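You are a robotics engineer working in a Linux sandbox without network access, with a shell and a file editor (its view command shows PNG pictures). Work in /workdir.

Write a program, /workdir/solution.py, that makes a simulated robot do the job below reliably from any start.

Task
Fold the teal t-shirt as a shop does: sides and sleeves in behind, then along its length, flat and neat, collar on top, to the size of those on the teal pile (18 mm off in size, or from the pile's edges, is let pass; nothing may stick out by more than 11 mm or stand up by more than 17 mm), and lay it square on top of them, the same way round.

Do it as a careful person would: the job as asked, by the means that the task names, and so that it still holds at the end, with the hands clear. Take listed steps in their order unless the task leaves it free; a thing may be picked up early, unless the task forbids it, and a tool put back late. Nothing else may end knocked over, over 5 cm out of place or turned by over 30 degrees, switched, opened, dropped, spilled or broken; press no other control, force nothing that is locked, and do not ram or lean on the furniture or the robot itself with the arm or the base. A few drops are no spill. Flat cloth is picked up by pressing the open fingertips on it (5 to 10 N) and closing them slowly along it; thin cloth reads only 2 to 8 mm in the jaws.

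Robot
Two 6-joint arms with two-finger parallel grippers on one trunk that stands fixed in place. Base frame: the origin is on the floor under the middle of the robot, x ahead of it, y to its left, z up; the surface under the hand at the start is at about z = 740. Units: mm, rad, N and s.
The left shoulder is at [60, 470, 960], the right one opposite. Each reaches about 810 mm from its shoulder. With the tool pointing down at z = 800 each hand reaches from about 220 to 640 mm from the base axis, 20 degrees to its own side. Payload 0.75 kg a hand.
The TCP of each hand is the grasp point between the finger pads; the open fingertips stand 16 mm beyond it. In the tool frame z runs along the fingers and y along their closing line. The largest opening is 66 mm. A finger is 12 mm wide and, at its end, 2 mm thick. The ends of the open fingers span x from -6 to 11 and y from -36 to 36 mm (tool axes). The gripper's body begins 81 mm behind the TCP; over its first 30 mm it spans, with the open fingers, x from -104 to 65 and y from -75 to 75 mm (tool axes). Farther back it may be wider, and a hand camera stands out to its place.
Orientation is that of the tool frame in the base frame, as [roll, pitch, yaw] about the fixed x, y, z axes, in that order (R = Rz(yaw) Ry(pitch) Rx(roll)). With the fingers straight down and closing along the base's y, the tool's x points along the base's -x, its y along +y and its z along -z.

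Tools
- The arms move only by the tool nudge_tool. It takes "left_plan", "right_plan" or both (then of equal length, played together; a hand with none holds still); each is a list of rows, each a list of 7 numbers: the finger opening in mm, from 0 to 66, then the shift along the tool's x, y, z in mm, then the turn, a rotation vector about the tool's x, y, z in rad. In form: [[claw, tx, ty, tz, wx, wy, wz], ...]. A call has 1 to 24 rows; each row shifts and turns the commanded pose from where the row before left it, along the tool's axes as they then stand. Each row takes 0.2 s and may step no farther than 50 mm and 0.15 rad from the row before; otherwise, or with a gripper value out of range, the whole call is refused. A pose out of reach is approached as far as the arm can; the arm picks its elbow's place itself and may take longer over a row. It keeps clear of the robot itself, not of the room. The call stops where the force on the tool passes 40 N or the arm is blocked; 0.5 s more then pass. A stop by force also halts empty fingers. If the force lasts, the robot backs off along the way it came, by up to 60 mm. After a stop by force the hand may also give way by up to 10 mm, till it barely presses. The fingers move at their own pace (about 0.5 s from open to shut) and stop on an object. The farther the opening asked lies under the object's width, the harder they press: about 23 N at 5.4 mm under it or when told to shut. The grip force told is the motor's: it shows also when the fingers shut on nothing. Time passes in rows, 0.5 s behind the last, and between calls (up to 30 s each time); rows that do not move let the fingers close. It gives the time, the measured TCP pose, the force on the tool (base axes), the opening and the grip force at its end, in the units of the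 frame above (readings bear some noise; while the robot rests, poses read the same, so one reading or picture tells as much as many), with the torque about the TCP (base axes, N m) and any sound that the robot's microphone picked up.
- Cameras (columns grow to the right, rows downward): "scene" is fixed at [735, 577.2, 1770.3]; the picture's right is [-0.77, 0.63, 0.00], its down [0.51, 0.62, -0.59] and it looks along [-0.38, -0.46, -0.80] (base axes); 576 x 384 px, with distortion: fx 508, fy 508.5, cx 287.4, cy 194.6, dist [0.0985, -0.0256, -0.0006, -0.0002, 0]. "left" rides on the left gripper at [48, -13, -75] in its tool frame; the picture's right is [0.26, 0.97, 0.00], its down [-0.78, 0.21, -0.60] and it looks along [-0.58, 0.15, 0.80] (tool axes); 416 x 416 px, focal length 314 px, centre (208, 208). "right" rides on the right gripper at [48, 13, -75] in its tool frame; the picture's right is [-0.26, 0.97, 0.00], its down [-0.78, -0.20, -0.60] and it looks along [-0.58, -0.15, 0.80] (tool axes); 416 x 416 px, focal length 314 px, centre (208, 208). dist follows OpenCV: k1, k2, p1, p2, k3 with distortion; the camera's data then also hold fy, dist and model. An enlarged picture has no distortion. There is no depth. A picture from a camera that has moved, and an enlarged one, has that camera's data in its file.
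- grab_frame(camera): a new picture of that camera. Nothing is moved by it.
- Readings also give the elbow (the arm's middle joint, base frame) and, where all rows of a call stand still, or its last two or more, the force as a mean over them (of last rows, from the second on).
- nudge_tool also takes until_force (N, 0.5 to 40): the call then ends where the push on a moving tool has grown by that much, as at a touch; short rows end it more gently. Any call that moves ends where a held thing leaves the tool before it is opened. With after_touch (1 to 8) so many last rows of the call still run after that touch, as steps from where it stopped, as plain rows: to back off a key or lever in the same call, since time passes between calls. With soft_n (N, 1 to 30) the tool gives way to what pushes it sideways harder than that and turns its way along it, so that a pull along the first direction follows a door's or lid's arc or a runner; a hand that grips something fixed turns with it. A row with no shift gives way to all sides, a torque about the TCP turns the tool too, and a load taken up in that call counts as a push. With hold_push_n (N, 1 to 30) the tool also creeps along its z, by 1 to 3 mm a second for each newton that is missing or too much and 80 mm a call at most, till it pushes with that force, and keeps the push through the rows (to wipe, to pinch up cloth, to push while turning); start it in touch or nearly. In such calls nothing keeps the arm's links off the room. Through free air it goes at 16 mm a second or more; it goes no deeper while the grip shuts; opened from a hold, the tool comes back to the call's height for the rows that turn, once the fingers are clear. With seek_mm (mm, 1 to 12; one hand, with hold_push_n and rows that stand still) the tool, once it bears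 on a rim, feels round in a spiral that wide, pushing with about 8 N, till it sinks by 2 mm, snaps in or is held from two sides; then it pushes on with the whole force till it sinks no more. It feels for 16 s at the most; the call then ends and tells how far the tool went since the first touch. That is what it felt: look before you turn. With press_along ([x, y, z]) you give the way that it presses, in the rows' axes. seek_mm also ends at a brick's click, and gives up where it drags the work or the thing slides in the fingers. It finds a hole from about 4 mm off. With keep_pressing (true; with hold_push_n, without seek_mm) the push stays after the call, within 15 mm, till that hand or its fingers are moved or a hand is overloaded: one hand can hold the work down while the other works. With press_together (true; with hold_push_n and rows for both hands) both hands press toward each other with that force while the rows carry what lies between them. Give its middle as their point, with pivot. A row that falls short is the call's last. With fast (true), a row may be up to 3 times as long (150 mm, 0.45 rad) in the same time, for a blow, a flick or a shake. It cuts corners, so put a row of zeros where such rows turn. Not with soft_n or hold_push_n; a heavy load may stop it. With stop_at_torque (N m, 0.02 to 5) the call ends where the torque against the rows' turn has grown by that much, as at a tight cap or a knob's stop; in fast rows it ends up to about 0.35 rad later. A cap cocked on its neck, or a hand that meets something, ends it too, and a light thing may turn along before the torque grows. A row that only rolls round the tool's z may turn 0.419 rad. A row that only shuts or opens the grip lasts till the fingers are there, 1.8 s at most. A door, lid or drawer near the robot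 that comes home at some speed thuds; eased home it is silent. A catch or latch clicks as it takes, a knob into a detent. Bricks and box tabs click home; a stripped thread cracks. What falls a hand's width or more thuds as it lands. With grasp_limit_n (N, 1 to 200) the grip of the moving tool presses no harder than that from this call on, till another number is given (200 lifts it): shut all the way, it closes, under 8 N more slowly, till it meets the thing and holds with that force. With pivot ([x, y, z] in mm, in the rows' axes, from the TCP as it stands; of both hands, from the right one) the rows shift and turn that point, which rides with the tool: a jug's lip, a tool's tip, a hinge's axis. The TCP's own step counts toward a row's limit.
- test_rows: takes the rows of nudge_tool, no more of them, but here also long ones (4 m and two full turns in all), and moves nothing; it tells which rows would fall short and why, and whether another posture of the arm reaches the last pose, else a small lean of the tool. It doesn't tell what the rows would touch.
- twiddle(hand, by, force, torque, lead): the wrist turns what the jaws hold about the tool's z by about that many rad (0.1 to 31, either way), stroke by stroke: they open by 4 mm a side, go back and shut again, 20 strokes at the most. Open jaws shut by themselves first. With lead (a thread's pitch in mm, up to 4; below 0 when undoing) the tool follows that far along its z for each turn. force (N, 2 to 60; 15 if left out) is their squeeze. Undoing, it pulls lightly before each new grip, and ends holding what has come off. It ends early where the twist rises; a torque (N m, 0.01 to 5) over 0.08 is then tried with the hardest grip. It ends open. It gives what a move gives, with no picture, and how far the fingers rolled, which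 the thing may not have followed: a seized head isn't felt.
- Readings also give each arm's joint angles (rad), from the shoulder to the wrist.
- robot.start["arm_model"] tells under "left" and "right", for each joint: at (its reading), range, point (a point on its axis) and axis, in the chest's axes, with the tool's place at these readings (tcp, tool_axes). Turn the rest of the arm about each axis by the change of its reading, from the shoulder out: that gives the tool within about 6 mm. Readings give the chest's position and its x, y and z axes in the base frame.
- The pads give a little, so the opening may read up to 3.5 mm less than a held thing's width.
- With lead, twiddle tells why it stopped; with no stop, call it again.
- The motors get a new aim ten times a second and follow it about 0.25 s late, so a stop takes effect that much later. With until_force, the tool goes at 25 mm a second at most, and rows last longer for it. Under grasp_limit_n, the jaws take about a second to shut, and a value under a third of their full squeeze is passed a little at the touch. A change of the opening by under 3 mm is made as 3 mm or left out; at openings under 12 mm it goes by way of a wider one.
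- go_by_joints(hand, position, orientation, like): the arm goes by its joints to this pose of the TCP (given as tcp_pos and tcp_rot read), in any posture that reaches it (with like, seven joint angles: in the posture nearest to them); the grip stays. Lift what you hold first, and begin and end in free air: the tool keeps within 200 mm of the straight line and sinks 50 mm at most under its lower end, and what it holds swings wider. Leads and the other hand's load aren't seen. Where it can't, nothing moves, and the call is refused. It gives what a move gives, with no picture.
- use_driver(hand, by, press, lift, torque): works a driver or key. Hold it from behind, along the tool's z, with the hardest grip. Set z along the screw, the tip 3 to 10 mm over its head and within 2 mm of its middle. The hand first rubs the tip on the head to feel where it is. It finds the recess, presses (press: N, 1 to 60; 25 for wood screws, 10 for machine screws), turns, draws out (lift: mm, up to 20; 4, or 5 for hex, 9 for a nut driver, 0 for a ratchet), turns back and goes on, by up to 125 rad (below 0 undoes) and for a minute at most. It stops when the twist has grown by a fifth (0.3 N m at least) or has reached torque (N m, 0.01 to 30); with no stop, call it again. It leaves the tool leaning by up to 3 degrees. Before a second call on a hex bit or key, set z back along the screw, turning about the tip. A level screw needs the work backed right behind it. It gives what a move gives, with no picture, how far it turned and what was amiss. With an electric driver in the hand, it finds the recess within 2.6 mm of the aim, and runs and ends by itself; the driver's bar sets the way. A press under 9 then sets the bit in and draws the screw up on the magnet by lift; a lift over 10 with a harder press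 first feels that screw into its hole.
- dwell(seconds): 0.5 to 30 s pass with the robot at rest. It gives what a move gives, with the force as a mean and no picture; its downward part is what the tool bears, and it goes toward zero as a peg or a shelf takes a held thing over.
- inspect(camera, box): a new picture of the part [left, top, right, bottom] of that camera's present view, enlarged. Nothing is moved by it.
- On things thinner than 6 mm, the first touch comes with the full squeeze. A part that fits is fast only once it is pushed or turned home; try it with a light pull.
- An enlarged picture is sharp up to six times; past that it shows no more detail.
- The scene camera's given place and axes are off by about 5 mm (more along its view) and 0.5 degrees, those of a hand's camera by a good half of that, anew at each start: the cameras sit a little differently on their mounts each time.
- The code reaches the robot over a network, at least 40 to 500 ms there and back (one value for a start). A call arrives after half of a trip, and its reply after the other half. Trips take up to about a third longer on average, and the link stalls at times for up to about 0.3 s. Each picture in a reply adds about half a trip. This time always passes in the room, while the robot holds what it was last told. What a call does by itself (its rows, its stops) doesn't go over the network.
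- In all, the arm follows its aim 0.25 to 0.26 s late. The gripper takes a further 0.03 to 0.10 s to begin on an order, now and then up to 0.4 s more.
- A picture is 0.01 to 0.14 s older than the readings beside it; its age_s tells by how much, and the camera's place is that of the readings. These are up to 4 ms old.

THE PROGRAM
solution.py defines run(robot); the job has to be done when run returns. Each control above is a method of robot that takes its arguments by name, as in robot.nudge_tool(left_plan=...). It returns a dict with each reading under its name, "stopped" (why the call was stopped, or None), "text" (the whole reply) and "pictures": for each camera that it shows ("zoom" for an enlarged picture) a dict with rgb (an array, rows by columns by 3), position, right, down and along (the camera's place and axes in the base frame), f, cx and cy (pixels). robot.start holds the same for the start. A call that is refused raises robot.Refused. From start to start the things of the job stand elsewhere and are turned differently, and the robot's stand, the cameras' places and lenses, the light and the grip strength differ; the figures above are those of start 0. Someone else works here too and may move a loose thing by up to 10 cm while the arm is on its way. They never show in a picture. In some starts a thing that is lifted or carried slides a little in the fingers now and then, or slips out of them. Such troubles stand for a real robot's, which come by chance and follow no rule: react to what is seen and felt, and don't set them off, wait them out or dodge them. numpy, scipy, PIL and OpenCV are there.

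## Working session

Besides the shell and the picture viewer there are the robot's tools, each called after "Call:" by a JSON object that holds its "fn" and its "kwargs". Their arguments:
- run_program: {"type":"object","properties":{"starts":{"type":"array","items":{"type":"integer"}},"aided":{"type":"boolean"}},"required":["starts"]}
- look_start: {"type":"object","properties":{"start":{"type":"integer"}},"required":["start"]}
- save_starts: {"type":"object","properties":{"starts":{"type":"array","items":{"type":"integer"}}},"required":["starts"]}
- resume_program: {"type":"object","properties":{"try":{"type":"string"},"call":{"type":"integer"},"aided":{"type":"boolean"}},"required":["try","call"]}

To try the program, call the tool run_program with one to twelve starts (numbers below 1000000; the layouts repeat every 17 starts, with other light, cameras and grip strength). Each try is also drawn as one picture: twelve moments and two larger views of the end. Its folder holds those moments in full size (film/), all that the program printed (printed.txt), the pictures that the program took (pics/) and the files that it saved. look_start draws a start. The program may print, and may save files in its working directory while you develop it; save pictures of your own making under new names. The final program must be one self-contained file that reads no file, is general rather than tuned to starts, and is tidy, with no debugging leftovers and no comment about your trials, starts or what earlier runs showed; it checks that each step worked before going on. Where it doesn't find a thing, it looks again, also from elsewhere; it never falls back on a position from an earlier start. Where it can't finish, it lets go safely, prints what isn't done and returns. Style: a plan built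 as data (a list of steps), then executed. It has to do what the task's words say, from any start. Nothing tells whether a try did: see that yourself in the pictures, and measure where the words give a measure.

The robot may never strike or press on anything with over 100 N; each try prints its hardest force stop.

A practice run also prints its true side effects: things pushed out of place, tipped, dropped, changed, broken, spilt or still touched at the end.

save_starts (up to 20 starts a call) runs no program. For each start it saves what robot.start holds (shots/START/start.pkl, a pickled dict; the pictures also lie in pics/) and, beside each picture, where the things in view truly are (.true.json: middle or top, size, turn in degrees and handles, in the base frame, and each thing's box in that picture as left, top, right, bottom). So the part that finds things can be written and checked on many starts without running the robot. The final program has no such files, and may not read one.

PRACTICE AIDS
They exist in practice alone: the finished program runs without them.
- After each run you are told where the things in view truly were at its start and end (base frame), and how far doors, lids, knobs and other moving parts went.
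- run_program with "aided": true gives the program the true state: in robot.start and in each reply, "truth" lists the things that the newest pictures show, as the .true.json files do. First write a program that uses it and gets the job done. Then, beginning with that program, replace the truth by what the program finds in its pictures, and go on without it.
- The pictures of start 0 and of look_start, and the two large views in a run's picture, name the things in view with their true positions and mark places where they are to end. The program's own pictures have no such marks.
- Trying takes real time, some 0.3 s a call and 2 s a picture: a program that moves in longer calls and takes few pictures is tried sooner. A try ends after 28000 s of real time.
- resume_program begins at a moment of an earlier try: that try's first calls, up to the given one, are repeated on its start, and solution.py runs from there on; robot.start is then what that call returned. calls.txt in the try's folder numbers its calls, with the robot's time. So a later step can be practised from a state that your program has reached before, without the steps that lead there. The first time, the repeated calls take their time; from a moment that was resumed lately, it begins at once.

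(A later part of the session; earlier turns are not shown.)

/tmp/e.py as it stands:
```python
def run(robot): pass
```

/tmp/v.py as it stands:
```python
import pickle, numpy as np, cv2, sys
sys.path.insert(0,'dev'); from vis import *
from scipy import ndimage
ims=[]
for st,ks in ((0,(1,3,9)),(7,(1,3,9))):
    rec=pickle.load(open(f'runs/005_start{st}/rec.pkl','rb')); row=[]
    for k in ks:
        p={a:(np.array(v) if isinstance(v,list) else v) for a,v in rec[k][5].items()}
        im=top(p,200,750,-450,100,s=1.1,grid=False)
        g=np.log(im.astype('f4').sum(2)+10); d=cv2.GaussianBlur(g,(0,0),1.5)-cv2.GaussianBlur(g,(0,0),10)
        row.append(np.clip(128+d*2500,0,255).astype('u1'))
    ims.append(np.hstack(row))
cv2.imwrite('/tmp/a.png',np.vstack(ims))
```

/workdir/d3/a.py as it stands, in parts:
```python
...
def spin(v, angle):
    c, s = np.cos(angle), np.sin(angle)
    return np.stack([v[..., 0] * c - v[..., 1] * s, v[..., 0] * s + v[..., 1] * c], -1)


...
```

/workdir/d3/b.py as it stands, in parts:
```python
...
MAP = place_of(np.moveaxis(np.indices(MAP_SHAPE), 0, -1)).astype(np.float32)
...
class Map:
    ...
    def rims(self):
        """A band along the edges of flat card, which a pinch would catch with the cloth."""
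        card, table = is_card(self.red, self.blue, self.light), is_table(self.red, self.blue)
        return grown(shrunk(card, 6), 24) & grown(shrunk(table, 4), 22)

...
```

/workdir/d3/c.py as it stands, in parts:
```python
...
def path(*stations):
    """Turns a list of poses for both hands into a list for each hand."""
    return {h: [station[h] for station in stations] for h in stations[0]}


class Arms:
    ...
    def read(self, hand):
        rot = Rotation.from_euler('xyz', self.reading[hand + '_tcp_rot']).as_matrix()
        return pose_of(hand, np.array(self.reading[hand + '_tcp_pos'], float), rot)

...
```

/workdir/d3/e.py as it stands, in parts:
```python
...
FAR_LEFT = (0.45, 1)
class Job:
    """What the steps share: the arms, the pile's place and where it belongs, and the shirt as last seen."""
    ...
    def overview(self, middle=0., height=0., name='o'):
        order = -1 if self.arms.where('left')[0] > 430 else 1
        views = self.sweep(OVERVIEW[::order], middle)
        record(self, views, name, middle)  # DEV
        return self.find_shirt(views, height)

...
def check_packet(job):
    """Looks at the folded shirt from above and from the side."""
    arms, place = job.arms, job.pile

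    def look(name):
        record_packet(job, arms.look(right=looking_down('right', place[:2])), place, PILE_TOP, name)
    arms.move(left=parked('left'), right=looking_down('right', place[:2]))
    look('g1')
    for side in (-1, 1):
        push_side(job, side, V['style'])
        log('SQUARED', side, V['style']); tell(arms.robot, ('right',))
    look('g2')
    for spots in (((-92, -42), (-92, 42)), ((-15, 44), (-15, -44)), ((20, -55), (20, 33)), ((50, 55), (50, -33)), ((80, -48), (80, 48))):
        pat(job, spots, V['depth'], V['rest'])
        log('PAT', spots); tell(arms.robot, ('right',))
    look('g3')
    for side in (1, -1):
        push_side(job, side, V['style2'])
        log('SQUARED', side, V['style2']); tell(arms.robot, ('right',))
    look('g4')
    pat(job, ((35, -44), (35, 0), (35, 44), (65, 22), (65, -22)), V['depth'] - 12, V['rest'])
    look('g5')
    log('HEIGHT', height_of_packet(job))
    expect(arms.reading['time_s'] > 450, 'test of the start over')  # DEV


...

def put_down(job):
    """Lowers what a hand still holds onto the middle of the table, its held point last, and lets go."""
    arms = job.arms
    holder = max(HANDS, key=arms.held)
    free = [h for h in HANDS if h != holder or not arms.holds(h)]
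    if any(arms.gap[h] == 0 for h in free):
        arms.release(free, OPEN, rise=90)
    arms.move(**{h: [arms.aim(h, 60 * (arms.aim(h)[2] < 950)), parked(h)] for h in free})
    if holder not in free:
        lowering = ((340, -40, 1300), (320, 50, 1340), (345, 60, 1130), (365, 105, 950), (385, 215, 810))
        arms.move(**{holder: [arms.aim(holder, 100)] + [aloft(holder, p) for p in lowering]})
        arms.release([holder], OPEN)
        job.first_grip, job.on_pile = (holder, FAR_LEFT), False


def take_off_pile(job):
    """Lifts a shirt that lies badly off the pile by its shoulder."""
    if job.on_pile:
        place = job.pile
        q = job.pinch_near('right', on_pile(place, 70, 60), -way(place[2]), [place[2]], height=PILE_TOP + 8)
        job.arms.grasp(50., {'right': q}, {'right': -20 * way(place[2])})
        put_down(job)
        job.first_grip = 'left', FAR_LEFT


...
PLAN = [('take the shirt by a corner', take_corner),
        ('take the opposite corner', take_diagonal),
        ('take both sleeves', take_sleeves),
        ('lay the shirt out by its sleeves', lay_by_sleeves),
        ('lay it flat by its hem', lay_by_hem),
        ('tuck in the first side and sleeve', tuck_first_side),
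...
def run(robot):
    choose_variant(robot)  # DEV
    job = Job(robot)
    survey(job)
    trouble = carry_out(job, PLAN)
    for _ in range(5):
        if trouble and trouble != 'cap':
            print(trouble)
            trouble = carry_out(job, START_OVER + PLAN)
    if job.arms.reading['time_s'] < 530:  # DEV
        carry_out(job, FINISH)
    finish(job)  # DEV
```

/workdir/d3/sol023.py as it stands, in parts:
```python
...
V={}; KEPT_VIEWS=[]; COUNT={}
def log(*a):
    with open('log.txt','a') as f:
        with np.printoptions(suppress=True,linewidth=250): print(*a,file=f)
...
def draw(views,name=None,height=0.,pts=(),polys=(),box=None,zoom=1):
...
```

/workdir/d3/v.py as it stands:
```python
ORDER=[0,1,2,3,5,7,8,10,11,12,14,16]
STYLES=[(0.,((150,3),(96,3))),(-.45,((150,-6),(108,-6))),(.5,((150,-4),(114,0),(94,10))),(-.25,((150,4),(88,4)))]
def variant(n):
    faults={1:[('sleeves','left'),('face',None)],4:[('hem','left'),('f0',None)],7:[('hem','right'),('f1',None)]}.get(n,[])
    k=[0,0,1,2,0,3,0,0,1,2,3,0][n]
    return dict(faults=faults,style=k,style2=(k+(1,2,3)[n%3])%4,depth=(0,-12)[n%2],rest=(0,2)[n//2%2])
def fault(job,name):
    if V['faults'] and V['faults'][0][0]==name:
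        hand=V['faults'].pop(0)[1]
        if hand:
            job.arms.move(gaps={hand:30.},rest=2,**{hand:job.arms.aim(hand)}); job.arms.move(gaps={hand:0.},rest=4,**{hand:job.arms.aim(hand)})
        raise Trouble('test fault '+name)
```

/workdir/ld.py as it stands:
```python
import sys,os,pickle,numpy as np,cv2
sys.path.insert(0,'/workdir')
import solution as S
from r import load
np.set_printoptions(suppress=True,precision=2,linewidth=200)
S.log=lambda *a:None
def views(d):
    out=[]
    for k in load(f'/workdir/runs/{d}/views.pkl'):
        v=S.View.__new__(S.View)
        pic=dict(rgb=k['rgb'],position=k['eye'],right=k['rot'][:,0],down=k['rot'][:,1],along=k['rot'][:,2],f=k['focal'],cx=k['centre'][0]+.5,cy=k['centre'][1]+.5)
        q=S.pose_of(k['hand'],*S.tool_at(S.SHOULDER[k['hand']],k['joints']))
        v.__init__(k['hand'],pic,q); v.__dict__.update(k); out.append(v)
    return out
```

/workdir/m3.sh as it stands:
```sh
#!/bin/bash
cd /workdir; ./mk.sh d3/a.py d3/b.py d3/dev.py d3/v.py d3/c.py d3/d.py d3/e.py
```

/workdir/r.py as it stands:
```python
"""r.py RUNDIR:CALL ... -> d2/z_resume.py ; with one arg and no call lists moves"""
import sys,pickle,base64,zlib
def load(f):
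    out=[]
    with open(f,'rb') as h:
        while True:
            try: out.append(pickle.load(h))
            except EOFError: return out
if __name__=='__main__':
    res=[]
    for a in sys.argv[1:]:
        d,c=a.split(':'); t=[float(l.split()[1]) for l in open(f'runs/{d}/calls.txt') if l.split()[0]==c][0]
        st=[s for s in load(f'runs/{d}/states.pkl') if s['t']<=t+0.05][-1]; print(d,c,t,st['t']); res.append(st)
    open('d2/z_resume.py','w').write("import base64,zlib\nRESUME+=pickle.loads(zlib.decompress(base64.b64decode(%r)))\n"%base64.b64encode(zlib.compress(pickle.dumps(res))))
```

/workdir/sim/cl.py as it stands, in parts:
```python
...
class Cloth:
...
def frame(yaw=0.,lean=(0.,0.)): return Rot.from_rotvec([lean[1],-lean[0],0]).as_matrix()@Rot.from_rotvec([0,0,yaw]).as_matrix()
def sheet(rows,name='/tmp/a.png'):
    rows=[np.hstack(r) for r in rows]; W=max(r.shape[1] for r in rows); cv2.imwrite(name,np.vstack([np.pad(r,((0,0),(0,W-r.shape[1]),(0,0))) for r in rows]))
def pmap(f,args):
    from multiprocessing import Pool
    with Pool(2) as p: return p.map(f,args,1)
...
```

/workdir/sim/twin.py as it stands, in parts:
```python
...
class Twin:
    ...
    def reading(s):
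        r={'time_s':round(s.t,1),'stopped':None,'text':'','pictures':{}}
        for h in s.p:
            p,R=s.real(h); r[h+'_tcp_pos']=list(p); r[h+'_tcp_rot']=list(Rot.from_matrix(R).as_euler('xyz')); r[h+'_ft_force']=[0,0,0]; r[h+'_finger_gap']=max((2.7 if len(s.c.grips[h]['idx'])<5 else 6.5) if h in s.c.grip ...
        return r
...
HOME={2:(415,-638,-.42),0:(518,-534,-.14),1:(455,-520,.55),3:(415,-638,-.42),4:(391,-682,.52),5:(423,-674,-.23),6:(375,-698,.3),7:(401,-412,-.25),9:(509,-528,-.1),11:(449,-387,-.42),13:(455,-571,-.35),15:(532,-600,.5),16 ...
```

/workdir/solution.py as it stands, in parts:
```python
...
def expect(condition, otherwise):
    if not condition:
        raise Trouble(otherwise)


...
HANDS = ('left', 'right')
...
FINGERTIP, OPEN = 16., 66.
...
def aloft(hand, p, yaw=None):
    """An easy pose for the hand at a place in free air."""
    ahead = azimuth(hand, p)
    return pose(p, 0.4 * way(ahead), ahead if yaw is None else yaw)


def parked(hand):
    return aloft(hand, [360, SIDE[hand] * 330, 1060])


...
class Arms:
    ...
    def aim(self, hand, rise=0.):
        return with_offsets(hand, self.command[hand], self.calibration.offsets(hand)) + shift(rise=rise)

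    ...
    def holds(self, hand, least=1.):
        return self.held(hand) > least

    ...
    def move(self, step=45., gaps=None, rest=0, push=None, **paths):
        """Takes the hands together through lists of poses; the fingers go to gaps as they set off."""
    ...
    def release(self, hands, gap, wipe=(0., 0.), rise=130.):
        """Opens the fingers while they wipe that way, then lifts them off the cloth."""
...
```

```bash
cd /workdir/sim; cat > w4.py <<'E'
from twin import *
import traceback
def job(n):
    L=P.ORDER[n]; d=f'/workdir/runs/tw_start{L}'; os.system(f'rm -rf {d}; mkdir -p {d}'); os.chdir(d)
    P.V.update(P.variant(n)); P.COUNT.clear()
    c=Cloth(lb=13); c.x[:,0]+=290; r=Twin(c,HOME.get(L,HOME[0])); r.start['truth']=[]; j=P.Job(r); j.pile=r.pile.copy(); P.log('layout',L,P.V); j.rims=np.zeros(P.MAP_SHAPE,bool)
    j.rims[:,(P.MAP[0,:,1]>322)&(P.MAP[0,:,1]<354)]=n%2==0
    def pushed(arms,push):
        r.pushing=True; c.box=None; old=r.pile.copy(); PUSH(arms,push); r.pile=push.places[-1,0]+r.rng.normal(0,1,3)*[5,5,.03]; r.pushing=False
        if j.on_pile: c.x[:,:2]=r.pile[:2]+P.spin(c.x[:,:2]-old[:2],r.pile[2]-old[2])
        if r.pile[1]>-320: c.box=(np.array([*r.pile[:2],0]),np.array([122,107,41.]),12,r.pile[2])
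    P.push_pile=pushed
    j.overview(name='m4')
    def go(steps):
        for name,step in steps:
            P.log('STEP',name)
            try: step(j); r.out.append(f'{step.__name__} {r.t:.0f}')
            except P.Trouble as e: r.out.append(f'TROUBLE {name} {e}'); return
            except Exception as e: r.out.append(traceback.format_exc()[-700:]); return
    go(P.PLAN[4:]); go(P.START_OVER+P.PLAN[:4])
    if n in (1,4): go(P.PLAN[4:5]); go(P.START_OVER+P.PLAN[:2])
    print(n,L,'\n'.join(r.out),flush=True)
PUSH=P.push_pile
pmap(job,[int(v) for v in sys.argv[1].split(',')])
E
timeout 560 python3 w4.py 0,2,3,5,1,4
```

```text
0 0 lay_by_hem 44
tuck_first_side 79
tuck_second_side 110
fetch_pile 168
  t 184 HANDS brk brk 29
fold_onto_pile 202
  t 217 PILE right tips [ 479.5  -325.66  800.     -0.     -0.      1.85]
  t 225 PILE right tips [ 419.14 -114.62  800.     -0.     -0.      1.85]
  t 279 PILE right tips [ 421.47 -122.75  789.41   -0.12    0.43    1.85]
  t 305 PILE right tips [ 431.55 -278.    794.      0.     -0.      0.28]
  t 307 PILE right tips [ 419.45 -235.7   794.      0.     -0.      0.28]
  t 312 PILE right tips [ 454.34 -248.6   794.     -0.     -0.      0.28]
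TROUBLE check the folded shirt test of the start over
put_down 331
  t 349 UNREACH right [384.   209.5  827.     0.54   1.13   1.13] [ 1.13  1.15  0.91  3.14  0.17 -3.14]
take_off_pile 353
  t 354 JUMP right [376.83 176.02 948.08   0.53   1.05   0.81] [ 1.12  0.83  1.09 -2.86  0.03  3.06] [ 1.12  0.79  1.14 -0.24  0.05  0.54]
return_pile 394
search 401
take_corner 418
take_diagonal 481
TROUBLE take both sleeves no sleeve trails from the shirt
2 2 lay_by_hem 44
tuck_first_side 79
tuck_second_side 110
fetch_pile 148
  t 164 HANDS brk brk 29
fold_onto_pile 181
  t 205 PILE right tips [ 417.6  -122.06  789.41   -0.11    0.44    1.81]
  t 262 PILE right tips [ 415.56 -113.85  800.     -0.     -0.      1.81]
  t 264 PILE right tips [ 414.   -107.54  800.     -0.     -0.      1.81]
  t 271 PILE right tips [ 468.31 -326.92  800.     -0.     -0.      1.81]
  t 288 PILE right tips [ 422.1  -277.58  794.     -0.     -0.      0.24]
  t 295 PILE right tips [ 435.36 -206.3   794.     -0.     -0.      0.24]
TROUBLE check the folded shirt test of the start over
put_down 316
  t 335 UNREACH right [384.   209.5  827.     0.54   1.13   1.13] [ 1.13  1.15  0.91  3.14  0.17 -3.14]
  t 336 UNREACH right [385.   215.   820.     0.59   1.25   1.13] [ 1.13  1.22  0.87 -3.14  0.33  3.14]
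take_off_pile 339
  t 339 JUMP right [378.07 176.96 948.08   0.52   1.05   0.81] [ 1.12  0.84  1.08 -2.88  0.02  3.08] [ 1.12  0.79  1.13 -0.17  0.05  0.47]
return_pile 368
search 375
take_corner 392
take_diagonal 454
take_sleeves 479
TROUBLE lay the shirt out by its sleeves the hem does not lie spread
5 7 lay_by_hem 44
tuck_first_side 79
tuck_second_side 110
fetch_pile 142
  t 158 HANDS brk brk 29
fold_onto_pile 175
  t 191 PILE right tips [ 467.36 -328.83  800.5     0.06   -0.24    1.8 ]
  t 199 PILE right tips [ 416.92 -115.42  800.5    -0.06    0.24    1.8 ]
  t 217 PILE right tips [ 297.51 -305.83  794.     -0.     -0.      0.23]
  t 222 PILE right tips [ 352.67 -204.43  794.     -0.     -0.      0.23]
  t 230 PILE right tips [ 389.26 -207.08  794.     -0.     -0.      0.23]
  t 235 PILE right tips [ 433.64 -264.41  794.     -0.     -0.      0.23]
  t 241 PILE right tips [ 444.2  -178.68  794.     -0.     -0.      0.23]
  t 284 PILE right tips [ 421.57 -278.57  782.     -0.     -0.      0.23]
  t 289 PILE right tips [ 435.58 -207.44  782.     -0.     -0.      0.23]
TROUBLE check the folded shirt test of the start over
put_down 309
  t 328 UNREACH right [384.   209.5  827.     0.54   1.13   1.13] [ 1.13  1.15  0.91  3.14  0.17 -3.14]
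  t 330 UNREACH right [385.   215.   860.     0.59   1.25   1.13] [ 1.13  1.12  0.93  3.14  0.29 -3.14]
take_off_pile 332
  t 332 JUMP right [379.6  177.27 948.08   0.52   1.05   0.81] [ 1.12  0.84  1.08 -2.93  0.02  3.13] [ 1.11  0.79  1.12 -0.12  0.06  0.42]
return_pile 355
search 362
take_corner 379
take_diagonal 442
TROUBLE take both sleeves the fingers did not get a corner of the shirt
3 3 lay_by_hem 44
tuck_first_side 79
tuck_second_side 110
fetch_pile 148
  t 164 HANDS brk brk 29
fold_onto_pile 181
  t 223 PILE right tips [ 298.02 -306.83  794.     -0.     -0.      0.24]
  t 229 PILE right tips [ 352.48 -205.05  794.     -0.     -0.      0.24]
  t 235 PILE right tips [ 409.91 -292.96  794.     -0.     -0.      0.24]
  t 242 PILE right tips [ 413.03 -178.98  794.     -0.     -0.      0.24]
  t 248 PILE right tips [ 466.55 -271.96  794.     -0.     -0.      0.24]
  t 267 PILE right tips [ 416.12 -115.61  800.5    -0.06    0.24    1.81]
  t 275 PILE right tips [ 468.01 -328.66  800.5     0.06   -0.24    1.81]
  t 276 PILE right tips [ 465.08 -316.62  800.5     0.06   -0.24    1.81]
  t 293 PILE right tips [ 421.88 -278.72  782.      0.     -0.      0.24]
  t 295 PILE right tips [ 411.47 -235.97  782.      0.     -0.      0.24]
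  t 300 PILE right tips [ 435.41 -207.5   782.      0.     -0.      0.24]
TROUBLE check the folded shirt test of the start over
put_down 321
  t 340 UNREACH right [384.   209.5  827.     0.54   1.13   1.13] [ 1.13  1.15  0.91  3.14  0.17 -3.14]
  t 343 UNREACH right [385.   215.   860.     0.59   1.25   1.13] [ 1.13  1.12  0.93  3.14  0.29 -3.14]
take_off_pile 344
  t 344 JUMP right [378.1  176.84 948.08   0.52   1.05   0.81] [ 1.12  0.84  1.08 -2.89  0.02  3.09] [ 1.12  0.79  1.13 -0.17  0.05  0.47]
return_pile 373
search 380
take_corner 397
take_diagonal 460
take_sleeves 504
TROUBLE lay the shirt out by its sleeves the hem does not lie spread
4 5 TROUBLE lay it flat by its hem test fault hem
  t 31 JUMP left [ 718.99  167.7  1282.55    1.6    -1.05   -1.63] [-0.37  0.74  0.53 -1.36  0.21  2.34] [-0.38  0.76  0.53 -1.93  0.2   2.92]
  t 31 UNREACH left [ 718.99  167.7  1315.88    1.71   -1.1    -1.63] None
  t 44 UNREACH right [384.   209.5  827.     0.54   1.13   1.13] [ 1.13  1.15  0.91  3.14  0.17 -3.14]
put_down 48
take_off_pile 48
return_pile 48
  t 48 JUMP right [382.94 198.38 960.61   0.56   1.23   1.02] [ 1.13  0.95  0.95 -3.14  0.14  3.14] [ 1.11  0.86  1.07  2.96  0.14 -2.85]
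search 56
take_corner 72
take_diagonal 134
take_sleeves 158
TROUBLE lay the shirt out by its sleeves the hem does not lie spread
TROUBLE lay it flat by its hem the shirt does not lie flat
put_down 219
take_off_pile 219
return_pile 219
search 226
take_corner 241
take_diagonal 304
1 1 lay_by_hem 44
tuck_first_side 79
tuck_second_side 110
fetch_pile 145
  t 161 HANDS brk brk 29
fold_onto_pile 178
  t 194 PILE right tips [ 465.25 -330.51  800.     -0.     -0.      1.78]
  t 202 PILE right tips [ 419.62 -115.8   800.     -0.     -0.      1.78]
  t 219 PILE right tips [ 296.06 -304.1   794.      0.      0.      0.21]
  t 225 PILE right tips [ 353.51 -203.97  794.     -0.     -0.      0.21]
  t 230 PILE right tips [ 408.32 -293.54  794.     -0.     -0.      0.21]
  t 236 PILE right tips [ 414.8  -179.7   794.      0.     -0.      0.21]
  t 241 PILE right tips [ 465.55 -274.22  794.     -0.     -0.      0.21]
  t 286 PILE right tips [ 420.7  -279.66  782.     -0.     -0.      0.21]
  t 289 PILE right tips [ 402.41 -193.58  782.     -0.     -0.      0.21]
TROUBLE check the folded shirt test of the start over
put_down 312
  t 330 UNREACH right [384.   209.5  827.     0.54   1.13   1.13] [ 1.13  1.15  0.91  3.14  0.17 -3.14]
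take_off_pile 334
  t 335 JUMP right [379.89 178.83 948.16   0.53   1.05   0.82] [ 1.12  0.84  1.07 -3.01  0.02 -3.08] [ 1.11  0.8   1.12 -0.11  0.05  0.41]
return_pile 361
search 368
take_corner 385
take_diagonal 447
TROUBLE take both sleeves the fingers did not get a corner of the shirt
TROUBLE lay it flat by its hem the cloth lies out of reach
put_down 482
take_off_pile 482
return_pile 483
search 490
take_corner 508
take_diagonal 571
```

```bash
cd /workdir; cat > /tmp/v1.py <<'E'
import sys; sys.path.insert(0,'/workdir')
from ld import *
V=views('023_start36'); ims=[]
for k in (31,32,33,34,35,36):
    im=S.draw([V[k]],None,zoom=1,box=np.array([170,-340,770,400])).copy(); cv2.putText(im,f'36 v{k}',(3,12),0,.45,(255,255,0)); ims.append(im)
V=views('023_start39'); L=open('runs/023_start39/log.txt').read().split('\n')
ks=[]; on=False
for l in L:
    if l.startswith('STEP'): on=('corner' in l or 'both sleeves' in l)
    if on and l.startswith('  view'): ks.append(int(l.split()[1]))
print(ks)
for k in ks:
    im=S.draw([V[k]],None,zoom=1,box=np.array([170,-340,770,400])).copy(); cv2.putText(im,f'39 v{k}',(3,12),0,.45,(255,255,0)); ims.append(im)
while len(ims)%4: ims.append(ims[0]*0)
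cv2.imwrite('/tmp/a.png',np.vstack([np.hstack(ims[k:k+4]) for k in range(0,len(ims),4)])[...,::-1])
E
python3 /tmp/v1.py
```

```text
[16, 17, 18, 35, 36, 37, 38, 39, 40]
```

View /tmp/a.png

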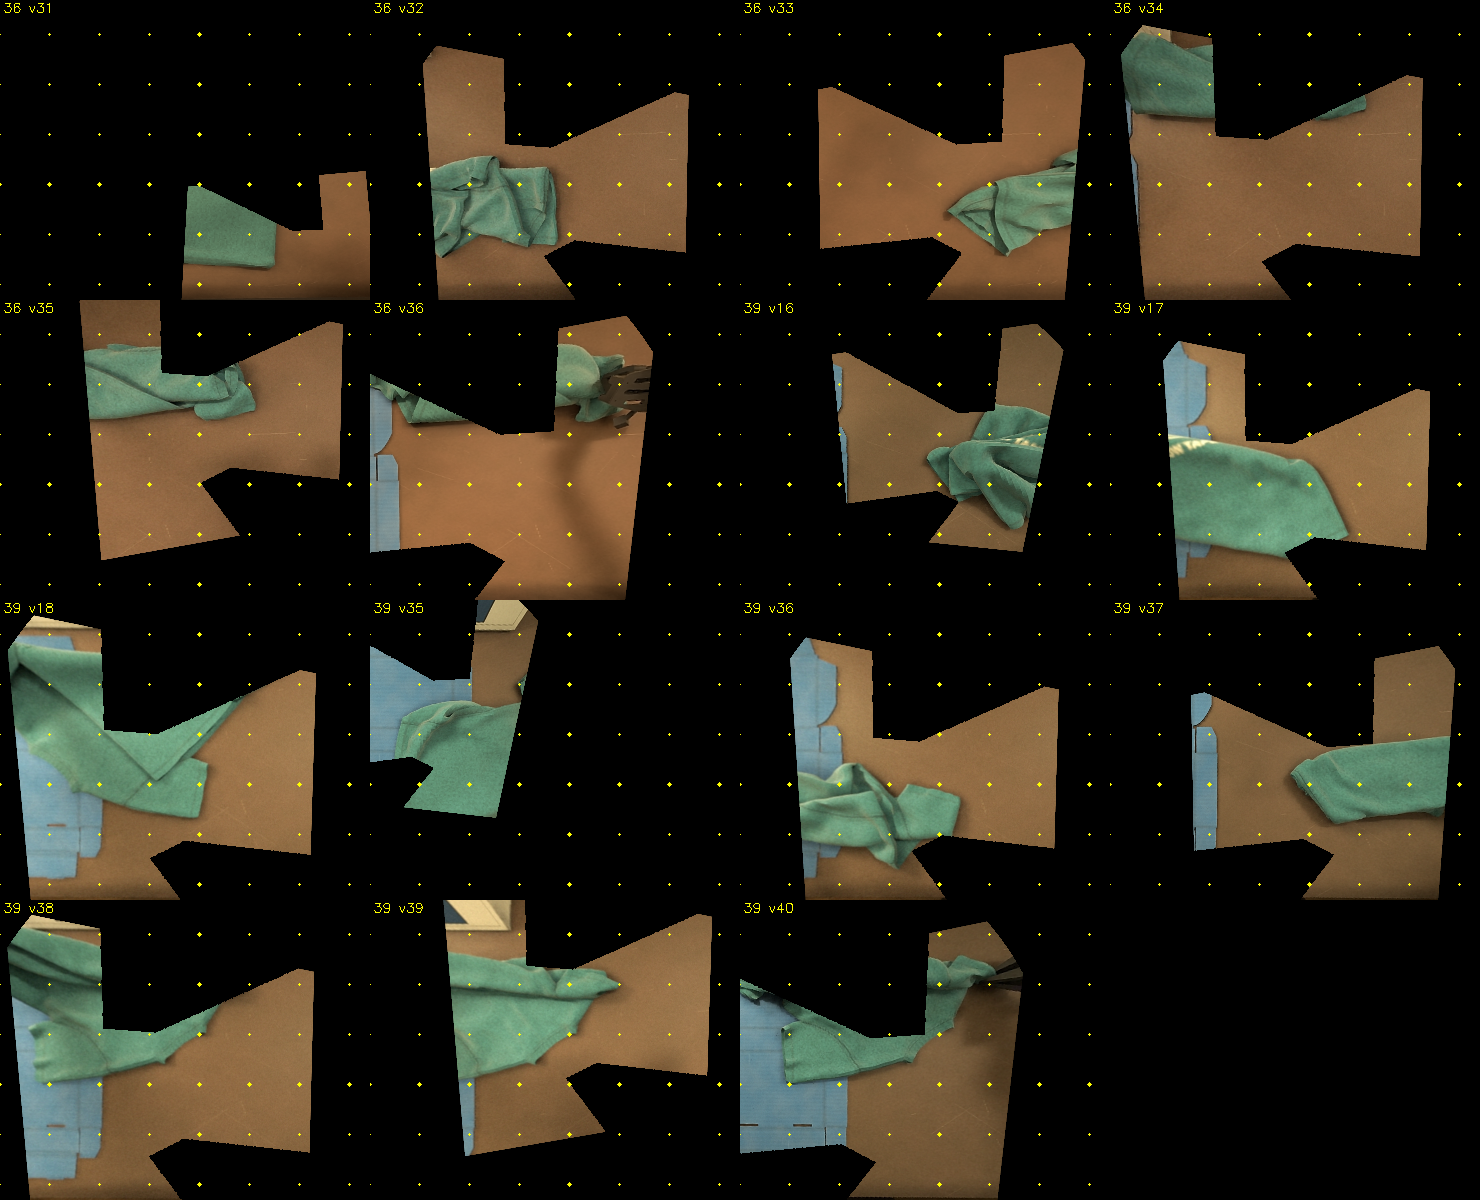

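```bash
cd /workdir/d3; python3 - <<'E'
def sub(f,a,b,n=1):
    s=open(f).read(); assert s.count(a)>=1,(f,a); assert n==0 or s.count(a)==n,(f,a,s.count(a)); open(f,'w').write(s.replace(a,b))
s=open('e.py').read()
a=s.index('def put_down('); b=s.index('def take_off_pile(')
s=s[:a]+'''def put_down(job):
    """Lowers what a hand still holds onto the middle of the table, its held point last, and lets go."""
    arms = job.arms
    holder = max(HANDS, key=arms.held)
    free = [h for h in HANDS if h != holder or not arms.holds(h)]
    lifted = {h: arms.aim(h, np.clip(950 - arms.aim(h)[2], 0, 120)) for h in HANDS}
    arms.move(gaps=dict.fromkeys(free, OPEN), **{h: [arms.aim(h)] * 3 + [lifted[h], parked(h)] for h in free})
    if holder not in free:
        lowering = ((340, -50, 1300), (320, 30, 1340), (345, 40, 1130), (365, 85, 950), (380, 185, 830))
        arms.move(**{holder: [lifted[holder]] + [aloft(holder, p) for p in lowering]})
        arms.release([holder], OPEN)
        job.first_grip, job.on_pile = (holder, FAR_LEFT), False


'''+s[b:]
open('e.py','w').write(s)
sub('e.py',"    expect(arms.reading['time_s'] > 450, 'test of the start over')  # DEV\n","")
sub('e.py',"    look('g1')\n","    look('g1')\n    if arms.reading['time_s'] > 480: return  # DEV\n")
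sub('e.py',"    if job.arms.reading['time_s'] < 530:  # DEV","    if job.arms.reading['time_s'] < 520:  # DEV")
sub('v.py',"{1:[('sleeves','left'),('face',None)],4:[('hem','left'),('f0',None)],7:[('hem','right'),('f1',None)]}","{1:[('f1',None),('f0',None)],4:[('hem','left'),('face',None)],7:[('sleeves','left'),('hem','right'),('f0',None)]}")
E
cd /workdir; ./m3.sh; cd sim; timeout 500 python3 w4.py 0,4 | grep -v "PILE right tips"; grep -h "TAKE left" ../runs/tw_start0/log.txt | head -4; cd ..; python3 - <<'E'
import sys; sys.path.insert(0,'/workdir')
import solution as S
for n in range(12): print(n,S.ORDER[n],S.variant(n))
E
```

```text
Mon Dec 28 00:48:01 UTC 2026
0 0 lay_by_hem 44
tuck_first_side 79
tuck_second_side 110
fetch_pile 168
  t 184 HANDS brk brk 29
fold_onto_pile 202
check_packet 329
put_down 331
take_off_pile 353
return_pile 394
search 401
take_corner 418
take_diagonal 481
take_sleeves 525
lay_by_sleeves 544
4 5 TROUBLE lay it flat by its hem test fault hem
put_down 43
take_off_pile 43
return_pile 43
search 51
take_corner 66
take_diagonal 128
take_sleeves 170
TROUBLE lay the shirt out by its sleeves the hem does not lie spread
  t 194 HANDS brk brk 25
  t 203 HANDS brk brk 10
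TROUBLE lay it flat by its hem the shirt does not lie flat
put_down 233
take_off_pile 233
return_pile 233
search 240
take_corner 257
take_diagonal 321
TAKE left [309. 160.] (array([309.  , 160.  , 756.  ,   0.  ,  -0.  ,  -1.57]), np.False_, [0])
TAKE left [240. -64.] (array([243.18, -64.29, 755.68,  -0.2 ,   0.01,  -0.07]), np.False_, [0])
TAKE left [454. 351.] (array([459.36, 315.9 , 756.  ,   0.  ,  -0.  ,  -1.41]), np.False_, [6])
TAKE left [461. 142.] (array([467.37, 143.69, 758.74,  -0.39,  -0.1 ,  -2.9 ]), np.False_, [0])
0 0 {'faults': [], 'style': 0, 'style2': 1, 'depth': 0, 'rest': 0}
1 1 {'faults': [('f1', None), ('f0', None)], 'style': 0, 'style2': 2, 'depth': -12, 'rest': 0}
2 2 {'faults': [], 'style': 1, 'style2': 0, 'depth': 0, 'rest': 2}
3 3 {'faults': [], 'style': 2, 'style2': 3, 'depth': -12, 'rest': 2}
4 5 {'faults': [('hem', 'left'), ('face', None)], 'style': 0, 'style2': 2, 'depth': 0, 'rest': 0}
5 7 {'faults': [], 'style': 3, 'style2': 2, 'depth': -12, 'rest': 0}
6 8 {'faults': [], 'style': 0, 'style2': 1, 'depth': 0, 'rest': 2}
7 10 {'faults': [('sleeves', 'left'), ('hem', 'right'), ('f0', None)], 'style': 0, 'style2': 2, 'depth': -12, 'rest': 2}
8 11 {'faults': [], 'style': 1, 'style2': 0, 'depth': 0, 'rest': 0}
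9 12 {'faults': [], 'style': 2, 'style2': 3, 'depth': -12, 'rest': 0}
10 14 {'faults': [], 'style': 3, 'style2': 1, 'depth': 0, 'rest': 2}
11 16 {'faults': [], 'style': 0, 'style2': 3, 'depth': -12, 'rest': 2}
```

Call:
{"fn": "run_program", "kwargs": {"starts": [51,52,53,54,56,58,59,61,62,63,65,67], "aided": true}}

```text
start 51: the program ran to its end; ended at 554 s after 233 calls; force stops 0; side effects: none; picture: runs/024_start51/film.png
truly, at the start (base frame, mm): teal t-shirt middle [481.0, 137.0, 766.0], its own corners (two of the hem, then the upper outer ends) [[422.0, 136.0, 746.0], [464.0, 170.0, 742.0], [478.0, 102.0, 741.0], [534.0, 273.0, 747.0]], the middle of its top edge [533.0, 157.0, 742.0], 20% lying open; blue card box right front ear middle [332.0, 361.0, 741.0], turned to -0.0 degrees (shut 90.0, open 0.0); blue card box right side middle [433.0, 361.0, 741.0], turned to 0.0 degrees (shut 90.0, open 0.0); blue card box right back ear middle [532.0, 361.0, 741.0], turned to 0.0 degrees (shut 90.0, open 0.0); blue card box front wall middle [334.0, 480.0, 741.0], turned to -0.0 degrees (shut 90.0, open 0.0); blue card box middle [433.0, 480.0, 741.0], turned -90.0 degrees; blue card box wall top middle [308.0, 480.0, 741.0], turned to -0.0 degrees (shut 90.0, open 0.0); blue card box inner wall middle [283.0, 480.0, 741.0], turned to 0.0 degrees (shut 90.0, open 0.0); blue card box back wall middle [533.0, 480.0, 741.0], turned to -0.0 degrees (shut 90.0, open 0.0); blue card box right lid wing middle [629.0, 371.0, 741.0], turned to 0.0 degrees (shut 90.0, open 0.0)
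truly, at the end (base frame, mm): teal t-shirt middle [530.0, -539.0, 794.0], its own corners (two of the hem, then the upper outer ends) [[614.0, -500.0, 784.0], [624.0, -627.0, 795.0], [561.0, -531.0, 786.0], [579.0, -525.0, 787.0]], the middle of its top edge [645.0, -570.0, 783.0], 28% lying open; blue card box right front ear middle [332.0, 361.0, 741.0], turned to 0.0 degrees (shut 90.0, open 0.0); blue card box right side middle [433.0, 361.0, 741.0], turned to -0.0 degrees (shut 90.0, open 0.0); blue card box front wall middle [334.0, 480.0, 741.0], turned to -0.0 degrees (shut 90.0, open 0.0); blue card box wall top middle [308.0, 480.0, 741.0], turned to 0.0 degrees (shut 90.0, open 0.0); blue card box middle [433.0, 480.0, 741.0], turned -90.0 degrees; blue card box right back ear middle [532.0, 361.0, 741.0], turned to 0.0 degrees (shut 90.0, open 0.0); blue card box inner wall middle [283.0, 480.0, 741.0], turned to 0.0 degrees (shut 90.0, open 0.0); blue card box back wall middle [533.0, 480.0, 741.0], turned to -0.0 degrees (shut 90.0, open 0.0); folded teal t-shirt middle [537.0, -535.0, 771.0], turned -94.0 degrees; blue card box right lid wing middle [629.0, 371.0, 741.0], turned to 0.0 degrees (shut 90.0, open 0.0); blue card box left front ear middle [332.0, 599.0, 741.0], turned to -0.0 degrees (shut 90.0, open 0.0); folded teal t-shirt middle [544.0, -539.0, 750.0], turned -93.0 degrees; blue card box left side middle [433.0, 599.0, 741.0], turned to 0.0 degrees (shut 90.0, open 0.0); blue card box lid middle [627.0, 480.0, 741.0], turned to 0.0 degrees (shut 90.0, open 0.0); blue card box left back ear middle [532.0, 599.0, 741.0], turned to 0.0 degrees (shut 90.0, open 0.0)
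truly, parts that move: blue card box right front ear turns from 90 (shut) to 0 (open) degrees: -0 at the start, -0 to -0 on the way, 0 at the end; blue card box right side turns from 90 (shut) to 0 (open) degrees: 0 at the start, 0 to 0 on the way, -0 at the end; blue card box right back ear turns from 90 (shut) to 0 (open) degrees: 0 at the start, 0 to 0 on the way, 0 at the end; blue card box front wall turns from 90 (shut) to 0 (open) degrees: -0 at the start, -0 to -0 on the way, -0 at the end; blue card box wall top turns from 90 (shut) to 0 (open) degrees: -0 at the start, -0 to -0 on the way, 0 at the end; blue card box inner wall turns from 90 (shut) to 0 (open) degrees: 0 at the start, 0 to 0 on the way, 0 at the end; blue card box back wall turns from 90 (shut) to 0 (open) degrees: -0 at the start, -0 to -0 on the way, -0 at the end; blue card box right lid wing turns from 90 (shut) to 0 (open) degrees: 0 at the start, 0 to 0 on the way, 0 at the end

start 52: the program ran to its end; ended at 598 s after 249 calls; force stops 0; side effects: merch tee is still touched; picture: runs/024_start52/film.png
truly, at the start (base frame, mm): teal t-shirt middle [368.0, -62.0, 766.0], its own corners (two of the hem, then the upper outer ends) [[322.0, -101.0, 746.0], [333.0, -48.0, 742.0], [387.0, -91.0, 741.0], [323.0, 77.0, 747.0]], the middle of its top edge [395.0, -14.0, 742.0], 20% lying open; blue card box right side middle [333.0, 261.0, 741.0], turned to 0.0 degrees (shut 90.0, open 0.0); blue card box right front ear middle [232.0, 261.0, 741.0], turned to -0.0 degrees (shut 90.0, open 0.0); blue card box right back ear middle [432.0, 261.0, 741.0], turned to 0.0 degrees (shut 90.0, open 0.0); blue card box middle [333.0, 380.0, 741.0], turned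 -90.0 degrees; blue card box front wall middle [234.0, 380.0, 741.0], turned to -0.0 degrees (shut 90.0, open 0.0); blue card box right lid wing middle [529.0, 271.0, 741.0], turned to 0.0 degrees (shut 90.0, open 0.0); blue card box back wall middle [433.0, 380.0, 741.0], turned to -0.0 degrees (shut 90.0, open 0.0); blue card box lid middle [527.0, 380.0, 741.0], turned to 0.0 degrees (shut 90.0, open 0.0)
truly, at the end (base frame, mm): teal t-shirt middle [393.0, 238.0, 872.0], its own corners (two of the hem, then the upper outer ends) [[310.0, 105.0, 743.0], [399.0, -8.0, 866.0], [329.0, 285.0, 761.0], [363.0, 404.0, 865.0]], the middle of its top edge [372.0, 352.0, 1029.0], 24% lying open; blue card box right lid wing middle [529.0, 271.0, 742.0], turned to 0.1 degrees (shut 90.0, open 0.0); blue card box lid middle [527.0, 380.0, 741.0], turned to -0.0 degrees (shut 90.0, open 0.0); box leaflet middle [747.0, 380.0, 873.0], turned -90.0 degrees
truly, parts that move: blue card box right side turns from 90 (shut) to 0 (open) degrees: 0 at the start, 0 to 0.1 on the way, 0 at the end; blue card box right front ear turns from 90 (shut) to 0 (open) degrees: -0 at the start, -0 to -0 on the way, -0 at the end; blue card box right back ear turns from 90 (shut) to 0 (open) degrees: 0 at the start, 0 to 0.1 on the way, -0 at the end; blue card box front wall turns from 90 (shut) to 0 (open) degrees: -0 at the start, -0 to -0 on the way, -0 at the end; blue card box right lid wing turns from 90 (shut) to 0 (open) degrees: 0 at the start, 0 to 0.1 on the way, 0.1 at the end; blue card box back wall turns from 90 (shut) to 0 (open) degrees: -0 at the start, -0 to -0 on the way, 0 at the end; blue card box lid turns from 90 (shut) to 0 (open) degrees: 0 at the start,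 0 to 0 on the way, -0 at the end; blue card box wall top turns from 90 (shut) to 0 (open) degrees: -0 at the start, -0 to -0 on the way, 0 at the end
tuck in the second side and sleeve: test fault f1
take both sleeves: no sleeve trails from the shirt
lay it flat by its hem: the shirt lies face down

start 53: the program ran to its end; ended at 429 s after 211 calls; force stops 0; side effects: none; picture: runs/024_start53/film.png
truly, at the start (base frame, mm): teal t-shirt middle [354.0, 35.0, 766.0], its own corners (two of the hem, then the upper outer ends) [[295.0, 24.0, 746.0], [331.0, 65.0, 742.0], [357.0, 0.0, 741.0], [383.0, 178.0, 747.0]], the middle of its top edge [401.0, 64.0, 742.0], 20% lying open; blue card box right side middle [333.0, 361.0, 741.0], turned to 0.0 degrees (shut 90.0, open 0.0); blue card box right back ear middle [432.0, 361.0, 741.0], turned to 0.0 degrees (shut 90.0, open 0.0); blue card box right front ear middle [232.0, 361.0, 741.0], turned to -0.0 degrees (shut 90.0, open 0.0); blue card box right lid wing middle [529.0, 371.0, 741.0], turned to 0.0 degrees (shut 90.0, open 0.0); blue card box middle [333.0, 480.0, 741.0], turned -90.0 degrees; blue card box back wall middle [433.0, 480.0, 741.0], turned to -0.0 degrees (shut 90.0, open 0.0); blue card box front wall middle [234.0, 480.0, 741.0], turned to -0.0 degrees (shut 90.0, open 0.0); blue card box wall top middle [208.0, 480.0, 741.0], turned to -0.0 degrees (shut 90.0, open 0.0); blue card box lid middle [527.0, 480.0, 741.0], turned to 0.0 degrees (shut 90.0, open 0.0)
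truly, at the end (base frame, mm): teal t-shirt middle [458.0, -461.0, 793.0], its own corners (two of the hem, then the upper outer ends) [[524.0, -361.0, 786.0], [568.0, -500.0, 788.0], [504.0, -451.0, 787.0], [523.0, -442.0, 786.0]], the middle of its top edge [583.0, -454.0, 768.0], 29% lying open; blue card box right side middle [333.0, 361.0, 741.0], turned to -0.0 degrees (shut 90.0, open 0.0); blue card box right back ear middle [432.0, 361.0, 742.0], turned to 0.0 degrees (shut 90.0, open 0.0); folded teal t-shirt middle [448.0, -462.0, 771.0], turned -70.0 degrees; blue card box right front ear middle [232.0, 361.0, 742.0], turned to 0.1 degrees (shut 90.0, open 0.0); blue card box middle [333.0, 480.0, 741.0], turned -90.0 degrees; folded teal t-shirt middle [468.0, -450.0, 750.0], turned -70.0 degrees; blue card box back wall middle [433.0, 480.0, 742.0], turned to 0.0 degrees (shut 90.0, open 0.0); blue card box right lid wing middle [530.0, 371.0, 742.0], turned to 0.0 degrees (shut 90.0, open 0.0); blue card box front wall middle [234.0, 480.0, 742.0], turned to 0.0 degrees (shut 90.0, open 0.0); blue card box wall top middle [208.0, 480.0, 742.0], turned to -0.0 degrees (shut 90.0, open 0.0); blue card box lid middle [527.0, 480.0, 742.0], turned to -0.0 degrees (shut 90.0, open 0.0); blue card box left side middle [334.0, 600.0, 742.0], turned to 0.0 degrees (shut 90.0, open 0.0); blue card box left back ear middle [432.0, 599.0, 742.0], turned to 0.1 degrees (shut 90.0, open 0.0); blue card box left front ear middle [232.0, 599.0, 742.0], turned to 0.0 degrees (shut 90.0, open 0.0); blue card box lid flap middle [616.0, 480.0, 741.0], turned to 0.0 degrees (shut 90.0, open 0.0)
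truly, parts that move: blue card box right side turns from 90 (shut) to 0 (open) degrees: 0 at the start, -0.1 to 0 on the way, -0 at the end; blue card box right back ear turns from 90 (shut) to 0 (open) degrees: 0 at the start, 0 to 0 on the way, 0 at the end; blue card box right front ear turns from 90 (shut) to 0 (open) degrees: -0 at the start, -0 to 0.1 on the way, 0.1 at the end; blue card box right lid wing turns from 90 (shut) to 0 (open) degrees: 0 at the start, 0 to 0 on the way, 0 at the end; blue card box back wall turns from 90 (shut) to 0 (open) degrees: -0 at the start, -0 to -0 on the way, 0 at the end; blue card box front wall turns from 90 (shut) to 0 (open) degrees: -0 at the start, -0 to -0 on the way, 0 at the end; blue card box wall top turns from 90 (shut) to 0 (open) degrees: -0 at the start, -0 to -0 on the way, -0 at the end; blue card box lid turns from 90 (shut) to 0 (open) degrees: 0 at the start, 0 to 0 on the way, -0 at the end

start 54: the program ran to its end; ended at 552 s after 250 calls; force stops 1, the hardest at 40 N; side effects: none; picture: runs/024_start54/film.png
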